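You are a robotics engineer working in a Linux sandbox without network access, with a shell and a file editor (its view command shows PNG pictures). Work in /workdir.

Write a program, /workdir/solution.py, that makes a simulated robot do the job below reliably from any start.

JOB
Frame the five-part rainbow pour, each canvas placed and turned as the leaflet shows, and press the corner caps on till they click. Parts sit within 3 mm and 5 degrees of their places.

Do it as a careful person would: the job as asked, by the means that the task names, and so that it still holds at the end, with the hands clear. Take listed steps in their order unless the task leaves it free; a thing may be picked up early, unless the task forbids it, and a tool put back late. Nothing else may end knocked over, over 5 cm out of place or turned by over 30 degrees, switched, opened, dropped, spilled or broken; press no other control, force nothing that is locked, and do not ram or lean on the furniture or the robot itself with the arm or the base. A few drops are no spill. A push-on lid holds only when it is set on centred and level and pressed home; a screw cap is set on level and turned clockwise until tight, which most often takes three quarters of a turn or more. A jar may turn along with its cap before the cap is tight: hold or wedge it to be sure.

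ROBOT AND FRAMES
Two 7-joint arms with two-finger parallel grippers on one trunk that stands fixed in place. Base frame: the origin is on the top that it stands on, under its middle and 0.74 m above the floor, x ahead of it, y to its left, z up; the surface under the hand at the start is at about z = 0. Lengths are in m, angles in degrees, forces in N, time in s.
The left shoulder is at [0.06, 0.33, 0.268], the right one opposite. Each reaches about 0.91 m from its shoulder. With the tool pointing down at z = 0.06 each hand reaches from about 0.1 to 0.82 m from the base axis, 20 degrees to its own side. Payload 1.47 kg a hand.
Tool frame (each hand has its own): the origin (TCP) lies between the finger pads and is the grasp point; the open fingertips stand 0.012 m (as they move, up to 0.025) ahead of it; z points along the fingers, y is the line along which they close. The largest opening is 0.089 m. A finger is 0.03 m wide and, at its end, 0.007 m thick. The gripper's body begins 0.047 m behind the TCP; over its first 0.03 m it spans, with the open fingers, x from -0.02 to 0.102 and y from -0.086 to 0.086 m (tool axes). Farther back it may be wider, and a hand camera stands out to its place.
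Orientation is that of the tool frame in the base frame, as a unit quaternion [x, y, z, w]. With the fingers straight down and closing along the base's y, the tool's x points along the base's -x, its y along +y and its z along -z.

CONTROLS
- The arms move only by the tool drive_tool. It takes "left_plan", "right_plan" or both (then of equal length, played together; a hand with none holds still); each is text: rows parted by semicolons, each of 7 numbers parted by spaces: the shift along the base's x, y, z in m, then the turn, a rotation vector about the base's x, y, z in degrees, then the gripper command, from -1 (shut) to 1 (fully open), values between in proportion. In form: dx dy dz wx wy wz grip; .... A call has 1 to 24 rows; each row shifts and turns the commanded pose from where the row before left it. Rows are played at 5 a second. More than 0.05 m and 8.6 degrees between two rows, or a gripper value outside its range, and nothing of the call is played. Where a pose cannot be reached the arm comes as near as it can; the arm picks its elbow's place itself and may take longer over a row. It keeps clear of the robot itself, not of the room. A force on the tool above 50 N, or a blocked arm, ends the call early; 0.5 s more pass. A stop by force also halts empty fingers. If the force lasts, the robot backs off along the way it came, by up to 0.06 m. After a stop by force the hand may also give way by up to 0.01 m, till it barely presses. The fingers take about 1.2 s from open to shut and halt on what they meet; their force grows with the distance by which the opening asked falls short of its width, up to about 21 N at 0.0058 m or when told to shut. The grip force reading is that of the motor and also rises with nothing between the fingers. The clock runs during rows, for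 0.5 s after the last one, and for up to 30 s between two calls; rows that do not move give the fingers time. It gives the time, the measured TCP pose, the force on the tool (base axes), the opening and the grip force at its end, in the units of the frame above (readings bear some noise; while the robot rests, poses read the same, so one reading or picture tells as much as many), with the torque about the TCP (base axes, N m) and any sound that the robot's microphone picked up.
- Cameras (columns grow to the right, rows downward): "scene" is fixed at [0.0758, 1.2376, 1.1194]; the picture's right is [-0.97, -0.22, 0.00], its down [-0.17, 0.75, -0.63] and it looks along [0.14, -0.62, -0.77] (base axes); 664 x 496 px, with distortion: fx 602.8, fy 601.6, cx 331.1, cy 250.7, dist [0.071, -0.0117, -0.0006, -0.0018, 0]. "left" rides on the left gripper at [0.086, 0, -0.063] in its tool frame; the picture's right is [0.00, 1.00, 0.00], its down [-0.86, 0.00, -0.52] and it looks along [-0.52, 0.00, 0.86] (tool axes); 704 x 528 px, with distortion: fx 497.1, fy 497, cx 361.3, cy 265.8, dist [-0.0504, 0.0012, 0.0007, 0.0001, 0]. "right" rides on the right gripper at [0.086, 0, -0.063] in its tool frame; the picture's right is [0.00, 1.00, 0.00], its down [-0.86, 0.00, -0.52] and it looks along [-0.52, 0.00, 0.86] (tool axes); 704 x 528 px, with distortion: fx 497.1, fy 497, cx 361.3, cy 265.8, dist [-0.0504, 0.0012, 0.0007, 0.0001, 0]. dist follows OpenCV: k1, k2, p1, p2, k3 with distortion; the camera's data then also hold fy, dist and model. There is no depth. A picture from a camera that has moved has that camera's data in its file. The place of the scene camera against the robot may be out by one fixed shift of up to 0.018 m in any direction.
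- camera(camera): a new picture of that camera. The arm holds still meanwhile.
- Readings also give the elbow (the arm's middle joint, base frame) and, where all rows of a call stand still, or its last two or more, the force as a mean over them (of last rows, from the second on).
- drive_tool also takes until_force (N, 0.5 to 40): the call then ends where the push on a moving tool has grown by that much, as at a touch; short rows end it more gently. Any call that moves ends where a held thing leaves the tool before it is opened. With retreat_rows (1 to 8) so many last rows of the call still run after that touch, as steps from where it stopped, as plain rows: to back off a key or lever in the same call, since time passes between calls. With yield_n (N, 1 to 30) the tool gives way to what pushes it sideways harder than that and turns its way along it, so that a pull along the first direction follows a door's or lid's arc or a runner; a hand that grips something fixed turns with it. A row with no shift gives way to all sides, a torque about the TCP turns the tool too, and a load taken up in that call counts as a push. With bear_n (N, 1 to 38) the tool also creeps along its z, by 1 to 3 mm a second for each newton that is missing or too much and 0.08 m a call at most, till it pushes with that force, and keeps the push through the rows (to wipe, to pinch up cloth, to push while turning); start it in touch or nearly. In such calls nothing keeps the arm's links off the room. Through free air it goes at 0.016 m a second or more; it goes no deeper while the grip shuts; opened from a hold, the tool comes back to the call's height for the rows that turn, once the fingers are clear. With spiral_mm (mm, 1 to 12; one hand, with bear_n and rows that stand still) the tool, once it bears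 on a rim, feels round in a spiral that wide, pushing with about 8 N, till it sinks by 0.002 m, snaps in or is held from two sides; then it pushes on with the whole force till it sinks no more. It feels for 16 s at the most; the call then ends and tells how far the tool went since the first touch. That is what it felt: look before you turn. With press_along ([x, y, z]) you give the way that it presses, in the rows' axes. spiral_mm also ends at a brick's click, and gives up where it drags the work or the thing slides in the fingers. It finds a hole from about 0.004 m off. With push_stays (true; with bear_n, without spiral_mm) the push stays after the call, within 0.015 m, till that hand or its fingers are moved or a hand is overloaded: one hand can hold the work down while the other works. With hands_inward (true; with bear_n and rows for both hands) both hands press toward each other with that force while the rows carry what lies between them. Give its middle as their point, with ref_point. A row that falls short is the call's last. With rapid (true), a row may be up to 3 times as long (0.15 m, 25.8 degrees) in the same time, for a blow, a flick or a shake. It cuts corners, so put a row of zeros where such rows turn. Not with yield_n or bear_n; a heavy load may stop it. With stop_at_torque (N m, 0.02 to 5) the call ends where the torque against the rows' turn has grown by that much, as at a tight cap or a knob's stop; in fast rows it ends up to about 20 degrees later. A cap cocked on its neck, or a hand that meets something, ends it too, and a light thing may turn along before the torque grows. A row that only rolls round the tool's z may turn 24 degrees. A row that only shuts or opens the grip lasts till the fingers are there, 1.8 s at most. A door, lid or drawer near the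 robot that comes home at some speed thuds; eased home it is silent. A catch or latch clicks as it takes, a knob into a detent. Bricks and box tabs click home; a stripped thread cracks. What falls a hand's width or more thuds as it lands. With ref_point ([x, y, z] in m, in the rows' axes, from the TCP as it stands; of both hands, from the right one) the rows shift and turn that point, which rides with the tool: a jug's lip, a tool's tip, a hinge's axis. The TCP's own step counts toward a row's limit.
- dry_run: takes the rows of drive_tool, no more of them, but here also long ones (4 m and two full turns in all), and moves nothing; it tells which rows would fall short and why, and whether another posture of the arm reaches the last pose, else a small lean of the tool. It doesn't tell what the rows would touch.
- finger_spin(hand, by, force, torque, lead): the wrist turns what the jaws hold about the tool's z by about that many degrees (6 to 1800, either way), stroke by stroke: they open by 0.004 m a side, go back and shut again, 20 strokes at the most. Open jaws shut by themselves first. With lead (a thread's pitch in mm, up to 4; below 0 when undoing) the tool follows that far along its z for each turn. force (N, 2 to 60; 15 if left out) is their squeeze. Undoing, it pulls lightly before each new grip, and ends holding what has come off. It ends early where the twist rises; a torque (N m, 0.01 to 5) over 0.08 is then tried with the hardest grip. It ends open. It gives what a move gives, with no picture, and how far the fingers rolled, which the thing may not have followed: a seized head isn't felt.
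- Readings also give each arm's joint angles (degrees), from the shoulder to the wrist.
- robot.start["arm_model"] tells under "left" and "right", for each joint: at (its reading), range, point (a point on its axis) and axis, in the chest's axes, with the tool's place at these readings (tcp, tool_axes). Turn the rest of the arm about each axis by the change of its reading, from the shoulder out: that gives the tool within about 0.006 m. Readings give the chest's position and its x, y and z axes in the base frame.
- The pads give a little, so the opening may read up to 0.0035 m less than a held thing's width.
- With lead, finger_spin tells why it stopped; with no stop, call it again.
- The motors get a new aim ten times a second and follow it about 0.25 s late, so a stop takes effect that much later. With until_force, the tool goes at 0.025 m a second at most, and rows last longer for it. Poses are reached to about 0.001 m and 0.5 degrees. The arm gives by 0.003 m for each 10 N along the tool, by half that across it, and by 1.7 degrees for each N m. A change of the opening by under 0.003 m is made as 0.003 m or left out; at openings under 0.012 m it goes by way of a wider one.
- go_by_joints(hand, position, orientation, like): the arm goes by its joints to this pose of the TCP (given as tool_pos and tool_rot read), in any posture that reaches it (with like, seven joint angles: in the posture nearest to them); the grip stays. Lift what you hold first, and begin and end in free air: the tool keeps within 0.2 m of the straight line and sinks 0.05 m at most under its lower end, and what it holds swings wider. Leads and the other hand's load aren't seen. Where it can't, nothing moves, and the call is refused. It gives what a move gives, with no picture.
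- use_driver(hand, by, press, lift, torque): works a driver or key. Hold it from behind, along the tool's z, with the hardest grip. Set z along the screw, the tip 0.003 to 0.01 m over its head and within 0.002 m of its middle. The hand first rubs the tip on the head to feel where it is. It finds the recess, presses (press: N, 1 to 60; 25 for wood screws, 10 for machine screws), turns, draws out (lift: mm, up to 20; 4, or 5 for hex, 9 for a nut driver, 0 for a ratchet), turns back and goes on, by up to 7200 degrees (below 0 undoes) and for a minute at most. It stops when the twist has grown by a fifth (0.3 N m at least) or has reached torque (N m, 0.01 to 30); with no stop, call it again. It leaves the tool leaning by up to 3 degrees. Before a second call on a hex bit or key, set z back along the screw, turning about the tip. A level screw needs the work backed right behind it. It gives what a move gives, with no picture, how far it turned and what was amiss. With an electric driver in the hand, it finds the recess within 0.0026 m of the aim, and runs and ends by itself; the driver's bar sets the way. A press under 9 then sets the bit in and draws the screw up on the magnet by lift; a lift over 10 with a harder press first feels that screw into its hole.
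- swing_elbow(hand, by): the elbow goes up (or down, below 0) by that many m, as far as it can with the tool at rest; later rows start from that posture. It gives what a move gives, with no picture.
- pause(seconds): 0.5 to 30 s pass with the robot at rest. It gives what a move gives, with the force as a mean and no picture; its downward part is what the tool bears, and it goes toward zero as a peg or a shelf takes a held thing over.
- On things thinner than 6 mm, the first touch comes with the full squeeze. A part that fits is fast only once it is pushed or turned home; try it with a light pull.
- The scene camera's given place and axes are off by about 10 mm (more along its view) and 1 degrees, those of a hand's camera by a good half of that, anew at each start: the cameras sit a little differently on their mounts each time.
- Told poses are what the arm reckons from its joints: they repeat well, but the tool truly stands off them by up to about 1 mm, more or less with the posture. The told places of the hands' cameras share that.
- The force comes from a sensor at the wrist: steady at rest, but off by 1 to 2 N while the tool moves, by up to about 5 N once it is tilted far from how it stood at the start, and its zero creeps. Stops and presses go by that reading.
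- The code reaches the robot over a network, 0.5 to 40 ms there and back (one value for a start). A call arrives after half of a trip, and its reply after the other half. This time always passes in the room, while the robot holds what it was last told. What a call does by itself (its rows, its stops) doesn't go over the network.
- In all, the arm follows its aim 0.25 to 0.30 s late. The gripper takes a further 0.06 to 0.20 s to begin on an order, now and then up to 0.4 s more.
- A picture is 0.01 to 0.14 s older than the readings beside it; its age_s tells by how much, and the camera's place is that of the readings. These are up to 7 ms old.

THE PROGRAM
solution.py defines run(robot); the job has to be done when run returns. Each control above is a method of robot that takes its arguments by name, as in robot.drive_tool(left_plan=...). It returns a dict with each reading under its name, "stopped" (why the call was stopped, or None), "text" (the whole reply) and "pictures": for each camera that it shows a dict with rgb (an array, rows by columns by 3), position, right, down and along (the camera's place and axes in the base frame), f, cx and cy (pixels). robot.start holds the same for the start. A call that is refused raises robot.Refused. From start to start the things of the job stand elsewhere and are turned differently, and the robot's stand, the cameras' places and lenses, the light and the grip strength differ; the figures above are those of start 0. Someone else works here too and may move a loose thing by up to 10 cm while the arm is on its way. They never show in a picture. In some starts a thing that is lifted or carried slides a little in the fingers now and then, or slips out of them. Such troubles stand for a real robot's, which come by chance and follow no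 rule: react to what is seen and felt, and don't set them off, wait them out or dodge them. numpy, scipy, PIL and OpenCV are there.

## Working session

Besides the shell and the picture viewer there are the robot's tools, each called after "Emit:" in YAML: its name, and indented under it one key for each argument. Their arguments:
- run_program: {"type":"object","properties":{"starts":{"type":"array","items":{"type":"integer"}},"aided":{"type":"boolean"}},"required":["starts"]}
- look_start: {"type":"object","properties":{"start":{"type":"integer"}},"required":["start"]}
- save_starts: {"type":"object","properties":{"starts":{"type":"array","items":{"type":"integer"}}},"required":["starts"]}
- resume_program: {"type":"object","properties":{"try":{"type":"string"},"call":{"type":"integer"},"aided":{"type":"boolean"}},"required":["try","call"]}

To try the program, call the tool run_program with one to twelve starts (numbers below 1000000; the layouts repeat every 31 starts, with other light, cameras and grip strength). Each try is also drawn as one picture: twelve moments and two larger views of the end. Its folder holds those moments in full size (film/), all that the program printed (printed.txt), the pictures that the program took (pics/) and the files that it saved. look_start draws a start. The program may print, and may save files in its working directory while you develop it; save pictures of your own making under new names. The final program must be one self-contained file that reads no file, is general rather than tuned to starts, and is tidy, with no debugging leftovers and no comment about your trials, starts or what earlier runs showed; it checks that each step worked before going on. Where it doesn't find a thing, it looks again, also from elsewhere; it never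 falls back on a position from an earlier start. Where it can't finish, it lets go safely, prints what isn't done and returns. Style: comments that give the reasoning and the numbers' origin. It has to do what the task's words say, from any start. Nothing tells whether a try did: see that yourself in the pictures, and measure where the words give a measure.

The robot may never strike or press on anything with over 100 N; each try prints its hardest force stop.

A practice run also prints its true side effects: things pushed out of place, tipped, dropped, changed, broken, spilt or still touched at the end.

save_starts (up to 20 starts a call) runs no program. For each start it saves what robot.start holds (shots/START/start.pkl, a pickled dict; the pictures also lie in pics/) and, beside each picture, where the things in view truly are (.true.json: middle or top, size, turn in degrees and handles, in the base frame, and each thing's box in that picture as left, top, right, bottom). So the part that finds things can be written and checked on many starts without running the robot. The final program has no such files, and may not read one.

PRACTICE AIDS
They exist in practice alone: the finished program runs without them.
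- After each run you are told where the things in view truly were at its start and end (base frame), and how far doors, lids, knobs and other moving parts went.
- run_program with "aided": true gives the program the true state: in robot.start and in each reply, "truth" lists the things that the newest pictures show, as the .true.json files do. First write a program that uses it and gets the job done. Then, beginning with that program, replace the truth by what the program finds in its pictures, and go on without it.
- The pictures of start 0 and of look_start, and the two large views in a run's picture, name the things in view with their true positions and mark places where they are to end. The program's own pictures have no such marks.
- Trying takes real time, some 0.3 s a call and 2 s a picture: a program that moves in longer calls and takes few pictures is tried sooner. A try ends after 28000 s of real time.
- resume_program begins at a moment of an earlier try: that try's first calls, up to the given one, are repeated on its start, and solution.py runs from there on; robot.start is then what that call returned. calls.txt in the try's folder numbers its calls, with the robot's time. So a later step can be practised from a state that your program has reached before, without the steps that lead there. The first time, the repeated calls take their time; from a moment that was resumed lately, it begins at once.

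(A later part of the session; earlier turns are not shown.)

```bash
cd /workdir && cat src/40_sight.py
```

```text
# ---------------------------------------------------------------- seeing
# A thing is first found by its colours, to a few mm, and then measured by its outline.

# Colour classes, as bits. Hue and strength are the angle and length of (log R/G, log G/B) less
# the table's own, which takes out the light and the camera's cast. NEW marks a colour that is
# looked for where no known thing accounts for it.
PLAIN, DARK, WOOD, RED, YELLOW, GREEN, BLUE, PURPLE, HIDDEN, NEW = (1 << k for k in range(10))
ANY = HIDDEN - 1
PAINTS = dict(zip(COLOURS, (RED, YELLOW, GREEN, BLUE, PURPLE)))
HUES = {WOOD: (56, 14, 0.2, 0.85), RED: (-10, 26, 0.5, 9), YELLOW: (82, 17, 0.45, 9),
        GREEN: (138, 30, 0.45, 9), BLUE: (234, 24, 0.5, 9), PURPLE: (294, 24, 0.55, 9)}
BALL = unit(np.array([d for d in itertools.product((-1, 0, 1), repeat=3) if any(d)]))


class View:
    """One picture of a hand's camera, undistorted, and the tool's pose when it was taken."""

    def __init__(self, picture, arm):
        self.arm = arm
        # The camera's axes are told with more digits than the tool's, the tool's place steadier.
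        axes = Rotation.from_matrix(np.array([picture[k] for k in ("right", "down", "along")]).T)
        self.tool = pose(arm.pose[:3, 3], axes.as_matrix() @ MOUNT[:3, :3].T)
        self.lens = np.array([[picture["f"], 0, picture["cx"]], [0, picture["fy"], picture["cy"]],
                              [0, 0, 1]])
        self.size = picture["rgb"].shape[1::-1]
        maps = cv2.initUndistortRectifyMap(self.lens, np.array(picture["dist"], float), None,
                                           self.lens, self.size, cv2.CV_32FC1)
        self.rgb = cv2.remap(np.ascontiguousarray(picture["rgb"]), *maps, cv2.INTER_CUBIC)
        self.framed = ~self.cover([carry(self.tool, piece) for piece in fingers(arm.width).pieces],
                                  5 if arm.calibrated else 35)
        self.framed[:3] = self.framed[-3:] = self.framed[:, :3] = self.framed[:, -3:] = False
        self.balls = np.vstack([arm.balls()[:-9], arm.other.balls()])  # less the camera's own hand
        self.radii = 1.25 * np.append(RADII[:-9], RADII)

    def shown(self):
        """Mask of the pixels in which no part of the robot stands."""
        ring = rot(2, np.arange(12) * 30 * DEG)[:, :, 0]
        solids = [c + r * BALL for c, r in zip(self.balls, self.radii)]
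        solids += [np.vstack([(x, y, z) + (r + 0.008) * ring for z in ends])
                   for x, y, r, *ends in POSTS]
        return self.framed & ~self.cover(solids, 3)

    def sees(self, points):
        """Whether points lie in the picture, with neither robot nor leaflet in front of them."""
        eye = self.camera[:3, 3]
        rays, balls = points - eye, self.balls - eye
        nearest = np.clip(rays @ balls.T / norm(rays)[:, None] ** 2, 0, 1)[..., None] * rays[:, None]
        return (self.lookup(self.framed, self.pixels(points))
                & (norm(nearest - balls) > self.radii).all(1)
                & (self.arm.room.gaps(np.linspace(points, eye, 12)[1:], False).min(0) > 0.002))

    @property
    def camera(self):
        return self.tool @ self.arm.mount

    def project(self, points):
        """Pixels of points in the camera's frame; what is behind it lands far outside."""
        flat_points = points[..., :2] / np.maximum(points[..., 2:], 0.005)
        return flat_points * self.lens.diagonal()[:2] + self.lens[:2, 2]

    def pixels(self, points):
        return self.project(carry(inv(self.camera), points))

    def ground(self, pixels, z):
        """Where the pixels' rays meet the level z."""
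        rays = np.append(pixels, np.ones((len(pixels), 1)), 1) @ np.linalg.inv(self.lens).T
        rays, eye = rays @ self.camera[:3, :3].T, self.camera[:3, 3]
        return eye + rays * (z - eye[2]) / np.minimum(rays[:, 2:], -0.05)

    def lookup(self, image, pixels):
        at = np.clip(np.rint(pixels), 0, np.array(self.size) - 1).astype(int)
        return image[at[..., 1], at[..., 0]]

    def cover(self, solids, margin):
        """Mask of the pixels that convex solids, each given by its corners, stand in."""
        mask, camera = np.zeros(self.size[::-1], np.uint8), inv(self.camera)
        for corners in solids:
            seen = carry(camera, corners)
            if seen[:, 2].max() > 0.02:
                pixels = np.clip(self.project(seen), -20000, 20000).astype(np.int32)
                cv2.fillConvexPoly(mask, cv2.convexHull(pixels), 1)
        return cv2.dilate(mask, np.ones((2 * margin + 1,) * 2, np.uint8)) > 0

    def classes(self):
        """Each pixel's colour classes."""
        log = np.log(cv2.GaussianBlur(self.rgb.astype(np.float32), (0, 0), 1) + 4)
        tint, light = log[..., :2] - log[..., 1:], log.max(2)
        rows, columns = np.nonzero((self.shown if self.shown.mean() > 0.05 else self.framed)[::4, ::4])
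        some = 4 * np.stack([columns, rows], 1)
        ahead = norm(self.ground(some, 0) - (0.3, 0, 0))
        some = some[ahead <= np.percentile(ahead, 70)]  # leaves out most of floor and wall
        some = some[self.lookup(light, some) >= np.percentile(self.lookup(light, some), 45)]
        tint = tint - np.median(self.lookup(tint, some), 0)
        light = light - np.median(self.lookup(light, some))
        hue, strength = np.arctan2(tint[..., 1], tint[..., 0]) / DEG, norm(tint)
        out = np.where((light < -0.6) & (strength < 0.4), DARK, 0)
        for bit, (middle, width, weakest, strongest) in HUES.items():
            out[(np.abs(wrap(hue - middle, 360)) < width) & (strength > weakest)
                & (strength < strongest)] |= bit
        out[out == DARK | WOOD] = WOOD
        return np.where(self.shown, np.maximum(out, PLAIN), HIDDEN).astype(np.uint16)

    def edges(self, pixels, normals, reach):
        """The four clearest edges along each normal: how far off each is, and how clear (0 to 1)."""
        image = cv2.GaussianBlur(self.rgb.astype(np.float32), (0, 0), 0.6)
        steps = np.arange(-reach - 1.5, reach + 1.6, 0.5)
        line = pixels[:, None] + steps[:, None] * normals[:, None]
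        aside = normals[:, None, ::-1] * (1, -1)
        profile = sum(cv2.remap(image, (line + k * aside).astype(np.float32), None, cv2.INTER_CUBIC)
                      for k in (-1.5, 0, 1.5)) / 3
        slope = norm(profile[:, 2:] - profile[:, :-2])
        before, here, after = slope[:, :-2], slope[:, 1:-1], slope[:, 2:]
        peak = (here > before) & (here >= after) & self.lookup(self.framed, line[:, 2:-2])
        place = steps[2:-2] + 0.25 * (before - after) / np.minimum(before - 2 * here + after, -1e-6)
        height = np.maximum(here - 2.5, 0) * peak  # the grain makes slopes of up to 2.5 levels
        best = np.argsort(-height, 1)[:, :4]
        height = np.take_along_axis(height, best, 1)
        return np.take_along_axis(place * peak, best, 1), height / (height + 6)


Fit = collections.namedtuple("Fit", "pose share mount")
SHARP = 0.7  # pixels by which a found edge may miss the true one


def outline_in(view, things, seen, hiders):
    """Outline points of a group of (shape, pose), whose frame the camera sees at `seen`."""
    eye, found = inv(seen)[:3, 3], []
    for shape, place in things:
        far = max(norm(carry(place, shape.centre) - eye) - norm(shape.half), abs(eye[2]), 0.06)
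        points, outward = shape.outline(carry(inv(place), eye), min(0.012 * far, 0.004))
        found.append((carry(place, points), outward @ place[:3, :3].T))
    points, outward = (np.concatenate(column) for column in zip(*found))
    keep = view.sees(carry(view.camera @ seen, points))
    points, outward = points[keep], outward[keep]
    for group, grow in ((things, -0.3 * MM), (hiders, 1.5 * MM)):
        for shape, place in group:
            keep = ~shape.hides(carry(inv(place), eye), carry(inv(place), points), grow)
            points, outward = points[keep], outward[keep]
    pixels = view.project(carry(seen, points))
    out, along = (view.project(carry(seen, points + 1e-4 * d)) - pixels
                  for d in (outward, unit(np.cross(outward, points - eye))))
    normals = unit(along[:, ::-1] * (1, -1))
    return points, pixels, normals * np.sign(np.sum(normals * out, 1))[:, None], outward


def settle(slopes, places, clear, offset, tries):
    """The step, in units of the spread, that puts most outline points on edges, and which ones.

    Several random first guesses are each drawn to their nearest edges by least squares with an
    ever narrower kernel, and the best end is taken: shadows and neighbours make false edges.
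    """
    count = slopes.shape[1]
    steps = np.random.default_rng(0).normal(size=(tries, count)) * (np.arange(tries) > 0)[:, None]
    widest = max(0.25 * norm(slopes).max(), 2) if tries > 1 else 1.5
    for width in np.geomspace(widest, SHARP, 9):
        miss = places - (steps @ slopes.T)[..., None]
        pull = clear / (1 + (miss / width) ** 2) ** 2
        nearest = pull.argmax(2)[..., None]
        miss, pull = (np.take_along_axis(v, nearest, 2)[..., 0] for v in (miss, pull))
        weight = pull / (2 * width) ** 2  # neighbouring points err alike, so each counts less
        normal = (slopes.T * weight[:, None]) @ slopes + np.eye(count)
        wanted = (weight * miss) @ slopes - steps - offset
        steps = steps + np.linalg.solve(normal, wanted[..., None])[..., 0]
    best = np.argmax(pull.sum(1) - 0.5 * np.sum((steps + offset) ** 2, 1))
    return steps[best], pull[best] > 0.08


def fit(views, things, start, leeway, hiders=(), mount_leeway=spread(), blur=0.15 * MM):
    """Measure the pose of a rigid group of (shape, pose), and if asked the camera's mount too.

    hiders are other (shape, pose) in the base frame; blur is by how much the group's pieces or the
    views may disagree. The result's share is the part of the outline that lies on edges, for the
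    worse of its two directions: a rail's long sides alone would fit anywhere along it.
    """
    scale = np.append(leeway, mount_leeway)
    free = np.diag(scale)[scale > 0]
    x = np.zeros(len(free))

    def seen(view, at):
        v = at @ free
        return inv(view.camera @ nudge(v[6:])) @ start @ nudge(v[:6])

    for tries in (48, 1, 1):
        found = []
        local = [(shape, inv(start @ nudge(x @ free)) @ place) for shape, place in hiders]
        for view in views:
            points, pixels, normals, outward = outline_in(view, things, seen(view, x), local)
            if len(points) >= 8:
                slopes = np.stack([np.sum((view.project(carry(seen(view, x + 0.01 * d), points))
                                           - pixels) * normals, 1) / 0.01 for d in np.eye(len(x))], 1)
                depth = np.median(carry(seen(view, x), points)[:, 2])
                coarse = max(1, blur * view.lens[0, 0] / depth / SHARP)
                reach = max(4 * coarse, min(2.5 * norm(slopes).max(), 70) * (tries > 1))
                places, clear = view.edges(pixels, normals, reach)
                found.append((slopes / coarse, places / coarse, clear, outward))
        if not found:
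            return Fit(start, 0.0, np.eye(4))
        *columns, outward = (np.concatenate(column) for column in zip(*found))
        step, on_edge = settle(*columns, x, tries)
        x = x + step
    facing = unit(outward[:, :2]) ** 2
    share = min((on_edge @ facing + on_edge.mean()) / (facing.sum(0) + 1))
    return Fit(start @ nudge(x @ free), share, nudge((x @ free)[6:]))


def colours(part):
    """The colours that a part may show. In the shade, brass and yellow paint look like wood."""
    own = DARK | YELLOW if part.kind == "board" else pattern(part)[0][0]
    return own | WOOD if own & YELLOW else own


def pattern(part):
    """What a part looks like: groups of (classes, points). The first is its own colour."""
    other = ANY & ~WOOD
    if part.kind == "canvas":
        paint, across = PAINTS[part.colour], span(0.021, 7)
        return [(paint, grid(across, span(0.014, 5) - 0.006, 0.016)),
                (DARK | paint, grid(across, (-0.048, -0.044), 0.016)),
                (PLAIN, grid(across, (0.041, 0.046), 0.016)),
                (ANY & ~paint, grid((-0.035, 0.035), span(0.02, 5), 0.008)),
                (ANY & ~DARK & ~paint | HIDDEN, grid(across, (-0.056, -0.061), 0.008))]
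    if part.kind == "board":
        blocks = np.arange(-2, 3) * PITCH
        return [(DARK, np.vstack([grid(span(0.17, 12), (-0.078, -0.056, 0.056, 0.078), BOARD_TOP),
                                  grid((-0.19, -0.168, 0.168, 0.19), span(0.05, 5), BOARD_TOP)])),
                (ANY & ~DARK, grid(span(0.18, 12), (-0.095, 0.095), 0.005)),
                *((ANY & ~DARK | HIDDEN, grid(x, span(0.07, 7), 0.005)) for x in (-0.206, 0.206)),
                *((DARK | HIDDEN, grid(x, span(0.05, 5), BOARD_TOP)) for x in (-0.172, 0.172)),
                (DARK, grid(blocks[1:] - PITCH / 2, span(0.03, 5), BOARD_TOP)),
                (ANY & ~DARK, grid(np.add.outer(blocks, (-0.009, 0.009)).ravel(), span(0.025, 3),
                                   BLOCK_TOP))]
    if part.kind in ("cap", "tape"):
        ring = rot(2, np.arange(16) * 22.5 * DEG)[:, :, 0]
        bit, inner, outer = (YELLOW, 0.005, 0.018) if part.kind == "cap" else (BLUE, 0.051, 0.072)
        return [(bit, inner * ring + 1.6 * part.shape.centre),
                (ANY & ~bit, outer * ring + part.shape.centre)]
    end = part.shape.half[0]
    return [(WOOD, grid(span(end - 0.02, 24), (-0.006, 0.006), 0.012)),
            (other, grid(span(end - 0.02, 12), (-0.02, 0.02), 0.01))] + [
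        group for s in (-1, 1) for group in (
            (WOOD, grid(s * (end - np.array([0.005, 0.012, 0.02])), (-0.006, 0.006), 0.01)),
            (other, grid(s * (end + np.array([0.008, 0.014])), span(0.005, 3), 0.01)))]


def is_reversed(view, place):
    """Whether a canvas is seen to be brighter at what should be its black end than at the other."""
    white, black = (carry(place, grid(span(0.018, 5), y, 0.016)) for y in (0.044, -0.044))
    light = [np.median(view.lookup(view.rgb.min(2), view.pixels(end))) for end in (white, black)]
    return view.sees(np.vstack([white, black])).all() and light[1] > light[0]


def leaflet_pattern():
    """The two rows of five colours in the leaflet's large drawings (mm on its face)."""
    groups = []
    for k, colour in enumerate(COLOURS):
        for x, z in ((78 + 24 * k, 52), (-68 + 21.5 * k, 64.5 - 3.1 * k)):
            x, z, _ = MM * grid(x + span(5, 3), z + span(3, 3), 0).T
            groups.append((PAINTS[colour], np.stack([x, z * np.tan(LEAFLET_LEAN) - LEAFLET[1], z], 1)))
    return groups


def patches(view, classes, bits, least, z=0.012):
    """Connected patches of a colour, each as points on the level z and its area (m2)."""
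    mask = cv2.morphologyEx((classes & bits > 0).astype(np.uint8), cv2.MORPH_OPEN, np.ones((3, 3)))
    count, names, stats, _ = cv2.connectedComponentsWithStats(mask)
    found = []
    for k in range(1, count):
        if stats[k, cv2.CC_STAT_AREA] >= 20:
            points = view.ground(np.argwhere(names == k)[:, ::-1], z)
            depth = carry(inv(view.camera), points)[:, 2]
            area = np.sum(depth ** 3) / view.lens[0, 0] ** 2 / (view.camera[2, 3] - z)
            if area > least and depth.min() < 1.0:
                found.append((points, area))
    return found


def match(pictures, groups, guesses, lifted=False):
    """The pose near the guesses at which a pattern fits best, and each group's share.

    pictures are (view, classes), guesses (x, y, z, roll, pitch, yaw). The best dozen are jolted
    at random, less and less; only a lifted thing may leave the table.
    """
    points = np.concatenate([p for _, p in groups])
    wanted = np.concatenate([np.full(len(p), bits) for bits, p in groups])
    member = np.concatenate([np.tile(row / len(p), (len(p), 1))
                             for row, (_, p) in zip(np.eye(len(groups)), groups)])
    size, draw = np.abs(points[:, :2]).max(0), np.random.default_rng(0)
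    scale = (max(1, 12 * size[0]), 1, lifted, *(lifted * (size[::-1] > 0.03) / size[::-1] / 2),
             1 / size.max())
    for step in [*np.repeat((0.016, 0.008, 0.005, 0.003, 0.002), 1 + 3 * lifted), 0.0]:
        turns = rot(2, guesses[:, 5]) @ rot(1, guesses[:, 4]) @ rot(0, guesses[:, 3])
        placed = points @ np.swapaxes(turns, 1, 2) + guesses[:, None, :3]
        shares = np.mean([view.lookup(classes, view.pixels(placed)) & wanted > 0
                          for view, classes in pictures], 0) @ member
        order = np.argsort(0.3 * norm(guesses[:, 3:5]) - shares.sum(1) - shares[:, 0])[:12]
        place, share = pose(guesses[order[0], :3], turns[order[0]]), shares[order[0]]
        jolts = draw.normal(size=(12, 24, 6)) * draw.random((12, 24, 1)) * step * scale
        jolts[..., :3] = jolts[..., :3] @ rot(2, -guesses[order, 5])
        guesses = np.vstack([guesses[order], (guesses[order, None] + jolts).reshape(-1, 6)])
    return place, share


def guesses_in(points):
    """First guesses for a part in a patch: along the lines between random pairs of its points."""
    a, b = points[np.random.default_rng(0).integers(len(points), size=(2, min(len(points), 1200)))]
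    return np.column_stack([(a + b)[:, :2] / 2, 0 * a, np.arctan2(*(a - b).T[1::-1])])


def spot_leaflet(view):
    """The leaflet's pose, or None. First guesses: a red and a blue patch 3 canvases apart."""
    groups, guesses = leaflet_pattern(), []
    reds, blues = ([p.mean(0) for p, area in patches(view, view.classes, bit, 4e-5, 0.052)
                    if area < 1.2e-3] for bit in (RED, BLUE))
    for red, blue in itertools.product(reds, blues):
        if abs(norm(blue - red) - 0.072) < 0.012:
            yaw = np.arctan2(*(blue - red)[1::-1])
            guesses.append((*(red - rot(2, yaw) @ groups[0][1].mean(0))[:2], 0, 0, 0, yaw))
    if guesses:
        place, share = match([(view, view.classes)], groups, np.repeat(guesses, 12, 0))
        if np.sum(share > 0.6) >= 8:
            return place
    return None


# Least area (m2) of a part's own colour: about half of what it shows from straight above.
LEAST_AREA = {"board": 0.004, "canvas": 0.0009, "long rail": 0.003, "short rail": 0.0014,
              "cap": 0.0001, "tape": 0.002}


def spot(view, classes, part, groups):
    """Poses at which the picture shows a part, and the middles of its colour's other patches."""
    found, unexplained = [], []
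    for points, area in patches(view, classes, groups[0][0], LEAST_AREA[part.kind] / 3):
        if part.kind == "cap" and area > 8 * LEAST_AREA["cap"]:
            continue
        if area > LEAST_AREA[part.kind]:
            place, share = match([(view, classes)], groups, guesses_in(points))
            if share.min() > 0.45 and share.mean() > 0.8:
                found.append(place)
                continue
        unexplained.append(np.median(points, 0))
    return found, unexplained
```

```bash
cd /workdir && cat src/60_table.py
```

```text
# ---------------------------------------------------------------- knowing the table

HEADINGS = np.arange(0, 360, 30) * DEG
ALONE = np.eye(4)
CLOSE = spread(0.7, 0.7, 0.7)  # by which one picture may differ from the mean of several


class Table:
    """Where everything lies, found and kept up to date with the two hands' cameras."""

    def __init__(self, arms, room):
        self.arms, self.room = arms, room
        self.board, self.tape = Part("board"), Part("tape")
        self.parts = [Part("canvas", colour) for colour in COLOURS] + [
            Part(kind) for kind in ["long rail"] * 2 + ["short rail"] * 2 + ["cap"] * 4]
        self.seated = {}  # each part that sits on the board, and its pose in the board's frame
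        self.views = []  # of the latest search
        self.top = np.vstack([BASES, (0, 0)])  # places that are known to be on the table

    def known(self, but=()):
        but = [*but, *(self.seated if self.board.pose is None else ())]
        return [p for p in [self.board, self.tape] + self.parts
                if p.pose is not None and p not in but]

    def frame(self):
        """The board and what sits on it, as one rigid group."""
        return [(self.board.shape, ALONE)] + [(p.shape, on) for p, on in self.seated.items()]

    def put(self, part, place):
        part.pose = place
        corners = carry(place, part.shape.rim(1, 0))[:, :2]
        self.top = cv2.convexHull(np.vstack([self.top, corners]).astype(np.float32))[:, 0]
        if part is not self.tape:
            self.room.widen(corners)
        if part is self.board:
            for seated, on in self.seated.items():
                seated.pose = place @ on

    def lose(self, part):
        if part.pose is not None:
            part.last_seen, part.pose = part.pose, None

    def hiders(self, views, but):
        return [(p.shape, p.pose) for p in self.known(but)] + [
            (view.arm.part.shape, view.tool @ view.arm.hold) for view in views if view.arm.part]

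    def measure(self, part, views, leeway, start=None, **options):
        """Fit a part's outline; for the board, also that of all that sits on it, with its play."""
        whole = part is self.board
        if whole and self.seated:
            options["blur"] = 0.4 * MM
        hiders = self.hiders(views, [part, *(self.seated if whole else ())])
        return fit(views, self.frame() if whole else [(part.shape, ALONE)],
                   part.pose if start is None else start, leeway, hiders, **options)

    def look_at(self, points, distance, arms=None, headings=HEADINGS, **options):
        """A picture of some points, by the arm that gets there best; None if neither does."""
        offers = [(arm.viewpoint(points, distance, headings, **options), arm)
                  for arm in arms or self.arms if not arm.part]
        offers = [(offer[0] + norm(np.mean(points, 0) - arm.chain.shoulder), arm, *offer[1:])
                  for offer, arm in offers if offer]
        for _, arm, posture, tool in sorted(offers, key=first):
            try:
                arm.travel(posture, tool)
            except Setback as setback:
                print("A viewpoint is left out:", setback)
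                continue
            if arm.planner(OPEN).slack(posture[None], CARRY_HEIGHT)[0] > 0:
                arm.grip(OPEN)  # wide open, the fingers hide least
            return arm.look()
        return None

    def look_round(self, points, distance):
        """Pictures of some points from above and from two unlike sides, as far as the arms get."""
        views = [self.look_at(points, distance)]
        for _ in range(2):
            used = np.array([yaw_of(view.tool) for view in views[1:] if view])
            headings = [h for h in HEADINGS if np.all(np.abs(wrap(used - h)) > 80 * DEG)]
            views.append(self.look_at(points, distance, headings=headings, tilts=(0, 8)))
        return [view for view in views if view]

    # ---- finding

    def board_pattern(self):
        """The board's pattern, less what the seated parts hide, and with their own colours."""
        groups = []
        for bits, points in pattern(self.board):
            for part, on in self.seated.items():
                gap = box_gap(carry(inv(on), points), part.shape.centre, part.shape.half)
                points = points[gap > (0.012 if bits == DARK else 0.002)]
            if len(points):
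                groups.append((bits, points))
        own = [(pattern(p)[0][0], carry(on, pattern(p)[0][1])) for p, on in self.seated.items()]
        if not own:
            return groups
        anything = functools.reduce(lambda a, b: a | b, [bits for bits, _ in own], DARK)
        return [(anything, pattern(self.board)[0][1])] + groups + own

    def covered(self, view, bits):
        """Mask of the pixels in which the leaflet or a known thing with one of these colours stands."""
        solids = [carry(p.pose, piece) for p in self.known() if colours(p) & bits
                  for piece in p.shape.pieces[int(p is self.board and not bits & DARK):]]
        if self.room.leaflet is not None:
            solids.append(carry(self.room.leaflet, LEAFLET_CORNERS * (1, 0.85, 1)))
        return view.cover(solids, 3) & view.shown

    def novel(self, view, part):
        """The picture's classes for finding a part that may lie on or against known things."""
        bit = pattern(part)[0][0]
        return (view.classes | HIDDEN * self.covered(view, DARK)  # on the board, black doesn't show
                | np.where(self.covered(view, bit), PLAIN, NEW * (view.classes & bit > 0)))

    def take_in(self, view, wanted):
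        """Find the wanted parts in a picture. Returns places of their colours that are left over."""
        leftover = []
        for name in dict.fromkeys(part.name for part in wanted):
            alike = [part for part in wanted if part.name == name and part.pose is None]
            while alike:
                part = alike.pop()
                if part.strayed:
                    leftover += [(part, np.median(points, 0)) for points, _ in patches(
                        view, self.novel(view, part), NEW, LEAST_AREA[part.kind] / 3)]
                    break
                classes = np.where(self.covered(view, ANY), PLAIN, view.classes)
                groups = self.board_pattern() if part is self.board else pattern(part)
                places, others = spot(view, classes, part, groups)
                if part.last_seen is not None:  # the board: it may only have been nudged
                    places.append(part.last_seen)
                if not any(self.accept(part, view, place) for place in places):
                    if part is not self.tape:
                        leftover += [(part, p) for p in others + [p[:3, 3] for p in places]]
                    break
        return leftover

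    def accept(self, part, view, place):
        """Take a find if the picture shows nearly all of it and its outline lies on edges."""
        if view.sees(carry(place, part.shape.rim(0.01, 0.01))).mean() < 0.8:
            return False
        result = self.measure(part, [view], part.leeway(4, 1 if view.arm.calibrated else 6), place)
        if result.share < 0.7 or self.reach(result.pose[:3, 3]) > 0.9:  # false finds show about 0.5
            return False
        self.put(part, level(result.pose))
        return True

    def examine(self, part, near):
        """Find how a strayed part lies near a place: it may have tipped, or lie on something."""
        size = part.shape.half.max() + 0.02
        views = self.look_round(near + grid(span(0.8 * size, 3), span(0.8 * size, 3), 0),
                                0.13 + 1.5 * size)
        pictures = [(view, self.novel(view, part)) for view in views]
        found = [points for view, classes in pictures
                 for points, _ in patches(view, classes, NEW, LEAST_AREA[part.kind] / 6)
                 if norm(points - near).min() < size + 0.02]
        if len(views) < 2 or not found:
            return
        part.tip(0)
        groups = [(NEW, pattern(part)[0][1])] + pattern(part)
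        place, share = match(pictures, groups, guesses_in(np.vstack(found)), lifted=True)
        trace("match", part.name, place[:3, 3] / MM, tilt_of(place) / DEG, share)
        if share[0] < 0.25:
            return
        if self.over_board(carry(place, part.shape.rim(1, 0))).all():
            place[2, 3] = max(place[2, 3], BOARD_TOP)
        share, quarters, place = self.attitude(part, views, place)
        trace("examined", share, quarters, place[:3, 3] / MM, yaw_of(place) / DEG, tilt_of(place) / DEG)
        part.tip(quarters)
        foot = carry(place, part.shape.rim(1, 0))[:, 2]
        if foot.max() < 4 * MM:  # it lies on the table itself
            place = level(self.measure(part, views, part.leeway(2, 1), level(place), blur=0.6 * MM).pose)
        if share > 0.55 and foot.min() > -5 * MM:
            self.put(part, place)

    def attitude(self, part, views, rough):
        """Share, quarter turns and pose of the best fit in all views, from a rough pose."""
        def tried(quarters, start):
            part.tip(quarters)
            for mm in (4, 2):  # from unlike postures, the pictures disagree by about 1 mm
                start = self.measure(part, views, part.leeway(mm, mm, True), start, blur=0.6 * MM).pose
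            shares = [self.measure(part, [view], CLOSE, start).share for view in views]
            return np.mean([s for s in shares if s > 0] or 0), quarters, start

        fits = [tried(quarters, rough @ flat(0, 0, heading * DEG))
                for quarters, heading in ATTITUDES[part.kind]]
        share, quarters, place = max(fits, key=first)
        if part.kind == "cap" and quarters % 2 == 0:  # its outline is much the same either way up
            bore = [fit([view], [(BORE, ALONE)], fits[1][2], CLOSE).share for view in views]
            share, quarters, place = fits[int(np.median(bore) > 0.62)]  # glints show 0.4 at most
        part.tip(quarters)
        for jolt in np.random.default_rng(0).normal(size=(16, 6)) * 2 * part.leeway(2, 3, True):
            if share < 0.75:  # it may lie more aslant than its colours told
                share, _, place = max((share, quarters, place), tried(quarters, place @ nudge(jolt)),
                                      key=first)
        return share, quarters, place

    def search(self, wanted, around=(0.38, 0.1), reuse=False):
        """Look over the table, outward from a place, till the leaflet and these parts are found.

        Patches of a wanted colour are looked at first. A second round looks from closer by and
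        from other sides.
        """
        def missing():
            return self.room.leaflet is None or any(p.pose is None for p in wanted)

        earlier, self.views = self.views if reuse else [], []
        for distance, headings in ((0.52, HEADINGS), (0.36, HEADINGS + 15 * DEG)):
            unseen, leads, followed = grid(np.arange(-0.3, 0.85, 0.04), span(1.08, 55), 0.01), [], [UP]
            unseen = unseen[self.in_range(unseen, around)]
            while missing():
                unseen = unseen[self.room.gaps(unseen, unknown=False) > 0.01]
                leads = [(part, p) for part, p in leads if self.in_range(p, around)
                         and self.may_lie(part, p) and norm(np.array(followed) - p).min() > 0.05]
                if earlier:
                    view = earlier.pop(0)
                elif leads:
                    part, place = leads.pop(np.argmin([norm(p[:2] - around) for _, p in leads]))
                    followed.append(place)
                    if part.strayed:
                        self.examine(part, place)
                        continue
                    size = min(part.shape.half.max(), 0.1) + 0.01
                    view = self.look_at(place + grid(span(size, 3), span(size, 3), 0),
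                                        distance * (0.6 + 4 * size), headings=headings)
                elif len(unseen):
                    worth = np.exp(-norm(unseen[:, :2] - around) / 0.15)
                    close = norm(unseen[:, None] - unseen) < 0.28 * distance
                    chosen = close[np.argmax(close @ worth)]
                    view = self.look_at(unseen[chosen], distance, headings=headings)
                    unseen = unseen[~chosen]
                else:
                    break
                if view:
                    self.views.append(view)
                    if self.room.leaflet is None:
                        self.room.set_leaflet(spot_leaflet(view))
                    leads += self.take_in(view, [self.tape] + wanted)
                    inner = cv2.erode(view.shown.astype(np.uint8), np.ones((41, 41), np.uint8))
                    steep = unit(view.camera[:3, 3] - unseen)[:, 2] > 0.6
                    unseen = unseen[~(steep & (view.lookup(inner, view.pixels(unseen)) > 0))]
        return not missing()

    def in_range(self, points, around):
        """Whether places are within reach, and ahead of the mast or close to where a search began."""
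        return (self.reach(points) < 0.81) & ((points[..., 0] > -0.08)
                                              | (norm(points[..., :2] - around) < 0.3))

    def may_lie(self, part, point):
        """Whether a missing part may be at a place; only a strayed one may touch others."""
        return (part.pose is None and self.room.gaps(point, unknown=False) > 0
                and (part.strayed or self.gaps(point[None])[0] > 0.005))

    def reach(self, points):
        return np.minimum(*(arm.distance(points) for arm in self.arms))

    def gaps(self, points, but=()):
        """Distance of points from the known parts, on the level."""
        gaps = [box_gap(carry(inv(p.pose), points)[:, :2], p.shape.centre[:2], p.shape.half[:2])
                for p in self.known(but)]
        return np.min(gaps + [np.ones(len(points))], 0)

    def has_room(self, part, place):
        """Whether a part can be laid at a place, with 30 mm round it for the fingers."""
        rim, board = carry(place, part.shape.rim(0.015, 0.01)), self.board
        if board.pose is None:  # it was pushed or moved: most likely by little, at most by 0.1 m
            if box_gap(carry(inv(board.last_seen), rim), 0, board.shape.half).min() < 0.11:
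                return False
        return (self.gaps(rim, [part]).min() > 0.03 and self.room.gaps(rim).min() > 0.04
                and self.on_top(rim))

    def over_board(self, points):
        board = self.board
        place = board.last_seen if board.pose is None else board.pose
        return box_gap(carry(inv(place), points)[:, :2], 0, board.shape.half[:2]) < 0.005

    def in_frame(self, part):
        """Whether a cap or a canvas lies on the board, and down among the blocks."""
        return ("rail" not in part.kind and part.pose[2, 3] < BLOCK_TOP - MM
                and self.over_board(carry(part.pose, part.shape.rim(1, 0))).all())

    def on_top(self, points):
        return all(cv2.pointPolygonTest(self.top, (float(x), float(y)), True) > -0.02
                   for x, y, _ in points)

    def slides_freely(self, shift):
        """Whether the board keeps a finger's room from other parts along a shift, and 8 mm from
        the robot and the leaflet, or as much as it has now."""
        rim = carry(self.board.pose, self.board.shape.rim(0.01, 0.005))
        rims = np.linspace(rim, rim + shift, 2 + int(norm(shift) / 0.01))
        gaps = np.array([(self.gaps(rim, [self.board, *self.seated]).min(), self.room.gaps(rim).min())
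                         for rim in rims])
        return np.all(gaps >= np.minimum(gaps[0], (0.016, 0.008))) and self.on_top(rims[-1])

    def ways_out(self, part):
        """Shifts that free a hemmed-in part and run it into nothing, the most freeing first."""
        points = np.vstack([carry(p.pose, p.shape.skin) for p in self.known([part])])
        points, offers = points[points[:, 2] > part.pose[2, 3] + 5 * MM], []
        for shift in 0.035 * rot(2, HEADINGS + yaw_of(part.pose))[:, :, 0]:
            places = [pose(share * shift) @ part.pose for share in np.linspace(0, 1, 8)]
            rims = [carry(place, part.shape.rim(0.015, 0.01)) for place in places]
            gaps = [min(box_gap(carry(inv(place), points)[:, :2], 0, part.shape.half[:2]).min(),
                        self.room.gaps(rim).min() / 3) for place, rim in zip(places, rims)]
            if min(gaps) > min(gaps[0], 0) - MM and self.on_top(rims[-1]):
                offers.append((gaps[-1] - gaps[0], shift))
        return [shift for gain, shift in sorted(offers, key=lambda o: -o[0]) if gain > 3 * MM]

    def calibrate(self, arm):
        """Find how the camera sits on the hand, by seeing the board from several sides.

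        The mount may be off by 15 mm and a degree, and the pins leave 0.5 mm of play. Its turn
        about the line of sight hardly shows here; that is read off the parts in the fingers.
        """
        blocks = carry(self.board.pose, grid(np.arange(-2, 3) * PITCH, 0, BLOCK_TOP))
        middle = blocks[np.argmin(np.abs(arm.distance(blocks) - 0.36) + 0.3 * norm(blocks - blocks[2]))]
        away = np.arctan2(*(middle - arm.chain.shoulder)[1::-1])
        views = [self.look_at(middle + grid(span(0.02, 2), span(0.02, 2), 0), distance, [arm],
                              away + DEG * (turn + span(30, 5)), tilts=tilts)
                 for distance, turn, tilts in ((0.36, -100, (15, 0, 31)), (0.18, -110, (0, 15)),
                                               (0.2, 0, (0, 15, 31)), (0.18, 110, (0, 15)),
                                               (0.32, 90, (15, 0, 31)))]
        views = [view for view in views if view]
        if len(views) < 3:
            raise Setback(f"the {arm.side} camera cannot see the board from enough sides")
        for scale in (1, 1, 0.5):
            result = self.measure(self.board, views, scale * spread(5, 5, yaw=1),
                                  mount_leeway=scale * spread(4, 4, 8, 0.5, 0.5))
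            arm.mount = arm.mount @ result.mount
            self.put(self.board, result.pose)
        if result.share < 0.68:
            arm.mount = MOUNT
            self.lose(self.board)
            raise Setback(f"the {arm.side} camera's pictures of the board do not agree")
        arm.calibrated = True
        self.views += views
```

```bash
cd /workdir && cat src/70_handling.py
```

```text
# ---------------------------------------------------------------- picking up and carrying

# How each kind is held: the width between the pads; the opening to come down and to let go with,
# which fits the 16 mm between a canvas and a rail; the opening to hold with; the height of the
# tips over the part's foot; the headings; the most lean; and places along the part with what each
# one costs. A rail that is held off its middle, or with a corner of the pads, is apt to swing.
# A canvas gives, and springs back slowly. It gets half the full squeeze; with less, the jaws hunt.
Grip = collections.namedtuple("Grip", "width loose tight tips headings lean offsets")
GRIPS = {
    "canvas": Grip(0.040, 0.057, 0.036, 0.003, (90, -90), 36, {0: 0, 0.02: 0.5}),
    "long rail": Grip(0.018, 0.022, 0, 0.007, (0, 180), 12, {0: 0, 0.02: 1.5, 0.04: 8}),
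    "short rail": Grip(0.018, 0.022, 0, 0.007, (0, 180), 24, {0: 0, 0.025: 0.4, 0.05: 1.2}),
    "cap": Grip(0.016, 0.026, 0, 0.003, range(0, 360, 30), 45, {0: 0}),
}
LIGHT_HOLD = 0.047  # holds a canvas with 2 N; squeezed any more, it clamps its block
# Close to the robot or the leaflet, or to get into a gap, the tool leans about the line along which
# it closes. Close to other parts, its tips stay higher. Both cost something.
LEANS = {0: 0, 12: 0.9, 24: 2.5, 36: 4.5, 45: 7}
SHALLOW = {0: 0, 5 * MM: 8, 8 * MM: 16}
Grasp = collections.namedtuple("Grasp", "cost tool")  # tool: its pose in the part's frame
# The share of its outline that has to lie on edges. A rail that is 10 mm off still shows 0.6.
SURE = {"canvas": 0.55, "long rail": 0.72, "short rail": 0.72, "cap": 0.5}


def both_ways(costs):
    return [(s * value, cost) for value, cost in costs.items() for s in ((1, -1) if value else (1,))]


def on_corner(lean, opening):
    """A leaning tool's pose, from the low corner of its tips; without a lean, from their middle."""
    return (pose(turn=rot(1, lean * DEG) @ FINGERS_DOWN)
            @ pose((0.015 * np.sign(lean), 0, -fingertip(opening))))


def grasps(part):
    """The ways to hold a part, the cheapest first."""
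    grip, found = GRIPS[part.kind], []
    headings = range(0, 360, 90) if part.kind == "cap" and not part.round else grip.headings
    leans = {lean: cost * 36 / min(grip.lean, 36) for lean, cost in LEANS.items() if lean <= grip.lean}
    ways = list(itertools.product(headings, both_ways(grip.offsets), both_ways(leans)))
    if part.kind == "cap":  # one that lies against something is taken with the pads' edges
        ways += [(heading, (offset, 3 if part.round or heading in headings else 7), (0, 0))
                 for heading in range(0, 360, 10) for offset in span(0.011, 2)]
    for (heading, (offset, a), (lean, b)), (shallow, c) in itertools.product(ways, SHALLOW.items()):
        corner = np.sign(lean) * 0.015 * (1 - abs(lean) / 45)  # from the middle of their touch
        found.append(Grasp(a + b + c, flat(0, 0, heading * DEG, grip.tips + shallow)
                           @ flat(offset + corner, 0) @ on_corner(lean, grip.width)))
    return sorted(found, key=lambda grasp: grasp.cost)


def top_grasps(canvas):
    """Between its neighbours in the frame, the fingers only get at the top of a canvas."""
    return [Grasp(cost, raised(tool, 6 * MM)) for cost, tool in grasps(canvas) if cost < 8]


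def grip_on(part):
    grip = GRIPS[part.kind]
    return grip._replace(loose=0.025) if part.quarters else grip


def turning(part, sense):
    """Grasps for turning a tipped part about its x, and the pose to let it go in: on its edge, past
    its tipping point at 42 to 48 degrees, and turned as far as the fingers stay over the table.

    A rail is held by its top. A cap is held with one corner of the tips, which start out leaning
    the other way.
    """
    upright = on_corner(0, GRIPS[part.kind].width)
    if part.kind == "cap":
        turn, lean = 62 * DEG, pose(part.shape.centre, rot(0, -sense * 45 * DEG))
        ways = [Grasp(0, lean @ flat(0, -sense * 0.01, heading * DEG, -4.5 * MM) @ upright)
                for heading in (90, -90)]
    else:
        turn = 52 * DEG
        ways = [Grasp(cost, flat(offset, 0, heading * DEG, 0.012) @ upright) for heading in (0, 180)
                for offset, cost in both_ways({0: 0, 0.02: 3})]
    return ways, pose(part.shape.half[1] * np.sin(turn) * UP, rot(0, sense * turn))


def presses(part):
    """The ways to set the shut tips on a part. Pushed on its rim, a cap cocks and jams; so flat
    tips cover its whole top, and leaning ones bear on its middle with their low edge."""
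    ways = [(0.3 * abs(shift) / 0.005, 0, shift) for shift in span(0.005, 3)]
    ways += [(3 + cost, lean, 0) for lean, cost in both_ways(LEANS) if 0 < abs(lean) < 45]
    return sorted((Grasp(cost, flat(0, 0, heading, 2 * part.shape.half[2]) @ flat(shift, 0)
                         @ on_corner(lean, 0))
                   for cost, lean, shift in ways for heading in HEADINGS), key=lambda way: way.cost)


class Handling:
    """Takes parts from where they lie to where they are wanted."""

    def __init__(self, table):
        self.table, self.arms = table, table.arms
        self.costs = {}  # of strokes, kept while nothing moves
        self.latest, self.failed = None, []  # strokes as (arm, tool pose)

    def begin_step(self):
        self.costs, self.latest = {}, None

    def note_setback(self):
        """A stroke that failed costs more from now on, so that others get their turn. If there
        was none to be made, the postures that were shunned get another chance."""
        if self.latest:
            self.failed.append(self.latest)
        else:
            for arm in self.arms:
                arm.refused.clear()

    def hand_gap(self, part, tool):
        """How far the hand, loosely open round a part, keeps off all other parts."""
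        points = [carry(p.pose, p.shape.skin) for p in self.table.known([part])
                  if norm(p.pose[:2, 3] - tool[:2, 3]) < p.shape.half.max() + 0.15]
        points, hand = carry(inv(tool), np.vstack(points + [UP])), LINK_BALLS[-1]
        gaps = [box_gap(points, c, half) for c, half, _ in fingers(grip_on(part).loose).boxes]
        return min(np.min(gaps), (norm(points[:, None] - hand[:, :3]) - hand[:, 3]).min())

    def stroke(self, arm, part, grasp, place):
        """Posture and cost for an arm to hold a part so at a place; None if it cannot."""
        tool = place @ grasp.tool
        among = part.pose @ grasp.tool if part in self.table.seated else tool  # these move as one
        if arm.distance(tool[:3, 3]) > 0.87 or self.hand_gap(part, among) < 1.5 * MM:
            return None
        planner = arm.planner(grip_on(part).loose, part.shape, inv(grasp.tool), other_rests=AWAY)
        return planner.stroke(tool)

    def cost(self, arm, part, grasp, place):
        key = (arm.side, part.kind, part.quarters, *np.round(place @ grasp.tool, 3).ravel())
        if key not in self.costs:
            stroke = self.stroke(arm, part, grasp, place)
            stretch = arm.distance(place[:3, 3]) - 0.5  # stretched, it is soft
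            fails = sum(by is arm and np.all(norm(between(tool, place @ grasp.tool)) < (0.015, 0.15))
                        for by, tool in self.failed)
            self.costs[key] = stroke[1] + 3 * max(stretch, 0) + fails ** 2 / 2 if stroke else np.inf
        return self.costs[key]

    def best_move(self, part, *stations, ways=None):
        """The cheapest (cost, arm, grasp, places) that serves one of each station's places."""
        best = (np.inf, None, None, None)
        for grasp, arm in itertools.product(ways or grasps(part), self.arms):
            cost, places = grasp.cost, []
            for station in stations:
                if cost >= best[0] - 0.3:
                    break
                costs = [self.cost(arm, part, grasp, place) for place in station]
                cost, places = cost + min(costs), places + [station[np.argmin(costs)]]
            else:
                best = min(best, (cost, arm, grasp, places), key=first)
        return best

    def hover(self, arm, part, grasp, place):
        stroke = self.stroke(arm, part, grasp, place)
        if stroke is None:
            raise Setback(f"the {arm.side} arm cannot get at the {part.name}")
        self.latest = arm, place @ grasp.tool
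        small = arm.part and part.kind == "cap"  # on the frame, it could roll into a gap
        arm.travel(stroke[0], over(place @ grasp.tool), self.table.over_board if small else None)

    def remeasure(self, part, view):
        """Measure a lying part anew; if it is not where it was, it counts as lost."""
        lifted = part.pose[2, 3] != 0
        result = self.table.measure(part, [view], part.leeway(2.5, 1.5 if lifted else 0.5, lifted))
        if result.share < SURE[part.kind]:
            self.table.lose(part)
            raise Setback(f"the {part.name} is no longer where it was")
        self.table.put(part, result.pose if lifted else level(result.pose))

    def close_on(self, arm, part, grasp, opening):
        goal = part.pose @ grasp.tool
        arm.drive(raised(goal, 0.025))
        if arm.feel(goal, 6):
            self.table.lose(self.table.board if part in self.table.seated else part)
            raise Setback(f"the fingers met something on their way down to the {part.name}")
        arm.grip(opening)

    def pick(self, arm, part, grasp):
        grip = grip_on(part)
        if part.kind == "long rail":  # from over its middle, the camera sees neither end
            ends = carry(part.pose, grid((-PIN_X, PIN_X), 0, 0.01))
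            end = ends[np.argmin(np.abs(arm.distance(ends) - HANDY))]
            heading = yaw_of(part.pose @ grasp.tool)
            view = self.table.look_at(end + grid(span(0.012, 2), span(0.012, 2), 0), 0.17, [arm],
                                      heading + DEG * span(40, 5))
            if view:
                self.remeasure(part, view)
        if arm.opening > grip.loose:
            arm.grip(grip.loose)
        self.hover(arm, part, grasp, part.pose)
        arm.grip(grip.loose)
        self.remeasure(part, arm.look())
        if part.kind == "canvas" and self.table.in_frame(part):
            self.close_on(arm, part, grasp, LIGHT_HOLD)
            arm.drive(raised(arm.aim, 0.02), step=0.003)
            part.pose = raised(part.pose, 0.02)
            arm.grip(grip.tight)
        else:
            self.close_on(arm, part, grasp, grip.tight)
        if not arm.holds or abs(arm.width - grip.width) > 4.5 * MM:
            self.table.lose(part)
            raise Setback(f"the fingers did not close on the {part.name}")
        # The jaws centre the part and turn it square; along them it stays where it lay.
        shift, turn = between(inv(grasp.tool), inv(arm.pose) @ part.pose)
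        arm.part, arm.hold = part, inv(grasp.tool)
        arm.hold = pose(arm.hold[:3, 3] + shift * (1, 0, 1), rot(1, turn[1]) @ arm.hold[:3, :3])
        self.table.lose(part)
        arm.withdraw()

    def free_place(self, part, holders):
        """The nearest free place where each (arm, grasps) holds the part with ease and with room."""
        near = (part.last_seen if part.pose is None else part.pose)[:3, 3]
        spots = grid(np.arange(0.15, 0.7, 0.025), span(0.7, 57), 0)
        reach = np.array([arm.distance(spots) for arm, _ in holders])
        spots = spots[np.argsort(0.15 * norm(spots - near) + np.abs(reach - HANDY).max(0))]
        places = (flat(x, y, yaw) for x, y, _ in spots for yaw in np.arange(8) * 45 * DEG)
        best = np.inf, None
        for count, place in enumerate(p for p in places if self.table.has_room(part, p)):
            cost = sum(min(120 * max(0.045 - self.hand_gap(part, place @ grasp.tool), 0)
                           + self.cost(arm, part, grasp, place) for grasp in ways)
                       for arm, ways in holders)
            best = min(best, (cost, place), key=first)
            if best[0] < 0.02 * count or count > 1500:  # the longer it takes, the less choosy
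                break
        if best[1] is None:
            raise Setback(f"there is no free place for the {part.name}")
        return best[1]

    def lay_down(self, arm, place, aside=0.0):
        part = arm.part
        self.hover(arm, part, Grasp(0, inv(arm.hold)), place)
        self.check_hold(arm, arm.look())
        arm.drive(raised(place, 0.02) @ inv(arm.hold))
        arm.feel(raised(place, -1.5 * MM) @ inv(arm.hold), 3)
        self.let_go(arm, level(arm.pose @ arm.hold), aside)

    def let_go(self, arm, place, aside=0.0):
        """Open and withdraw. From a part on its edge, the fingers go off the way its top falls."""
        part, arm.part = arm.part, None
        self.table.put(part, place)
        arm.grip(grip_on(part).loose)
        if aside:
            way = 0.3 * UP - unit(arm.aim[:3, 2] * (1, 1, 0))
            arm.drive(pose(aside * way) @ arm.aim, step=0.003)
        arm.withdraw()

    def turn_up(self, part):
        """Tip a fallen part by a quarter turn toward upright. Then it has to be examined anew."""
        places = [part.pose @ flat(0, 0, heading) for heading in (HEADINGS if part.round else [0])]
        offers = []
        for sense in {2: (-1, 1), 3: (1,)}.get(part.quarters, (-1,)):
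            ways, on_edge = turning(part, sense)
            offers.append((*self.best_move(part, places, ways=ways), on_edge))
        _, arm, grasp, places, on_edge = min(offers, key=first)
        if arm is None:  # too hemmed in for that
            return self.shift(part, [way for way in ways if way.cost == 0])
        part.pose = places[0]
        place = self.free_place(part, [(arm, [Grasp(0, on_edge @ grasp.tool)])])
        trace("== turn", part.name, part.quarters, arm.side, place[:2, 3])
        self.pick(arm, part, grasp)
        self.lay_down(arm, place @ on_edge, aside=0 if part.kind == "cap" else 0.02)
        return self.table.lose(part)

    def shift(self, part, ways, taker=None):
        """Lay a part down in the open, where it can be taken anew in one of these ways."""
        on_block = part.kind == "canvas" and self.table.in_frame(part)
        _, arm, grasp, _ = self.best_move(part, [part.pose], ways=on_block and top_grasps(part))
        if arm is None and on_block:
            raise Setback(f"no arm gets the {part.name} off its block")
        if arm is None:
            return self.drag(part)
        place = self.free_place(part, [(arm, [grasp]), (taker or arm, ways)])
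        trace("== relay", part.name, arm.side, (taker or arm).side, place[:2, 3], grasp.cost)
        self.pick(arm, part, grasp)
        return self.lay_down(arm, place)

    def drag(self, part):
        """Draw a part that no grasp gets at away from its neighbours, the shut tips on its top."""
        for shift in self.table.ways_out(part):
            _, arm, way, _ = self.best_move(part, [part.pose], [pose(shift) @ part.pose],
                                            ways=presses(part))
            if arm:
                break
        else:
            raise Setback(f"no arm gets at the {part.name}")
        trace("== drag", part.name, arm.side, shift / MM, way.cost)
        arm.grip(0)
        self.hover(arm, part, way, part.pose)
        goal = part.pose @ way.tool
        self.table.lose(part)
        arm.drive(raised(goal, 0.012))
        if arm.feel(raised(goal, -4 * MM), 3):
            arm.play([pose(shift) @ arm.aim], 0.004, bear_n=5, press_along=[0, 0, -1])
            arm.aim = arm.pose
        arm.withdraw()

    def check_hold(self, arm, view):
        """Measure how the part sits in the fingers, and tell whether it is seen there at all.

        It can only slide and swing between the pads, and most likely it has done neither. They
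        hold it square; so if it looks askew, it is the camera that is turned.
        """
        pads, part = pose((0, 0, 0.018)), arm.part
        shape = canvas_shape(arm.width) if part.kind == "canvas" else part.shape
        things = [(shape, inv(pads) @ arm.hold)]
        measure = functools.partial(fit, [view], things,
                                    mount_leeway=spread(yaw=0.35 * (part.kind != "cap")))
        result = measure(view.tool @ pads, spread(0.7, 0.4, 0.5, 0.1, 0.25, 0.08))
        trace("hold", result.share, np.concatenate(between(pads, inv(view.tool) @ result.pose)) / spread(1, 1, 1, 1, 1, 1))
        if result.share < 0.85:
            slid = max((measure(view.tool @ raised(pads, down * MM), spread(3, 0.4, 2, 0.1, 4, 0.08))
                        for down in (-4, 0, 4, 8, 12)), key=lambda other: other.share)
            trace("slid", slid.share, np.concatenate(between(pads, inv(view.tool) @ slid.pose)) / spread(1, 1, 1, 1, 1, 1))
            if slid.share > result.share + 0.15:
                result = slid
        if result.share < SURE[part.kind] - 0.08:  # the fingers shade some of its edges
            return False
        arm.hold, arm.mount = inv(view.tool) @ result.pose @ things[0][1], arm.mount @ result.mount
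        return True

    def check_board(self, view):
        """Measure the board with all that sits on it, and then alone: the parts have some play."""
        table, board = self.table, self.table.board
        result = table.measure(board, [view], spread(2, 2, 0.5, yaw=0.4), level(board.pose))
        trace("board", result.share, np.concatenate(between(board.pose, result.pose))[[0, 1, 2, 5]] / (MM, MM, MM, DEG))
        if result.share < 0.6:  # it may have been pushed
            pushed = table.measure(board, [view], spread(7, 7, 0.5, yaw=2), level(board.pose))
            trace("pushed", pushed.share)
            result = pushed if pushed.share > 0.72 else result
        if result.share < 0.45:
            table.lose(board)
            raise Setback("the board is no longer where it was")
        alone = fit([view], [(board.shape, ALONE)], result.pose, spread(0.8, 0.8, 0.3, yaw=0.15),
                    table.hiders([view], [board]))
        trace("alone", alone.share, np.concatenate(between(result.pose, alone.pose))[[0, 1, 2, 5]] / (MM, MM, MM, DEG), alone.pose[:3, 3] / MM, yaw_of(alone.pose) / DEG)
        table.put(board, alone.pose if alone.share > 0.6 else result.pose)
```

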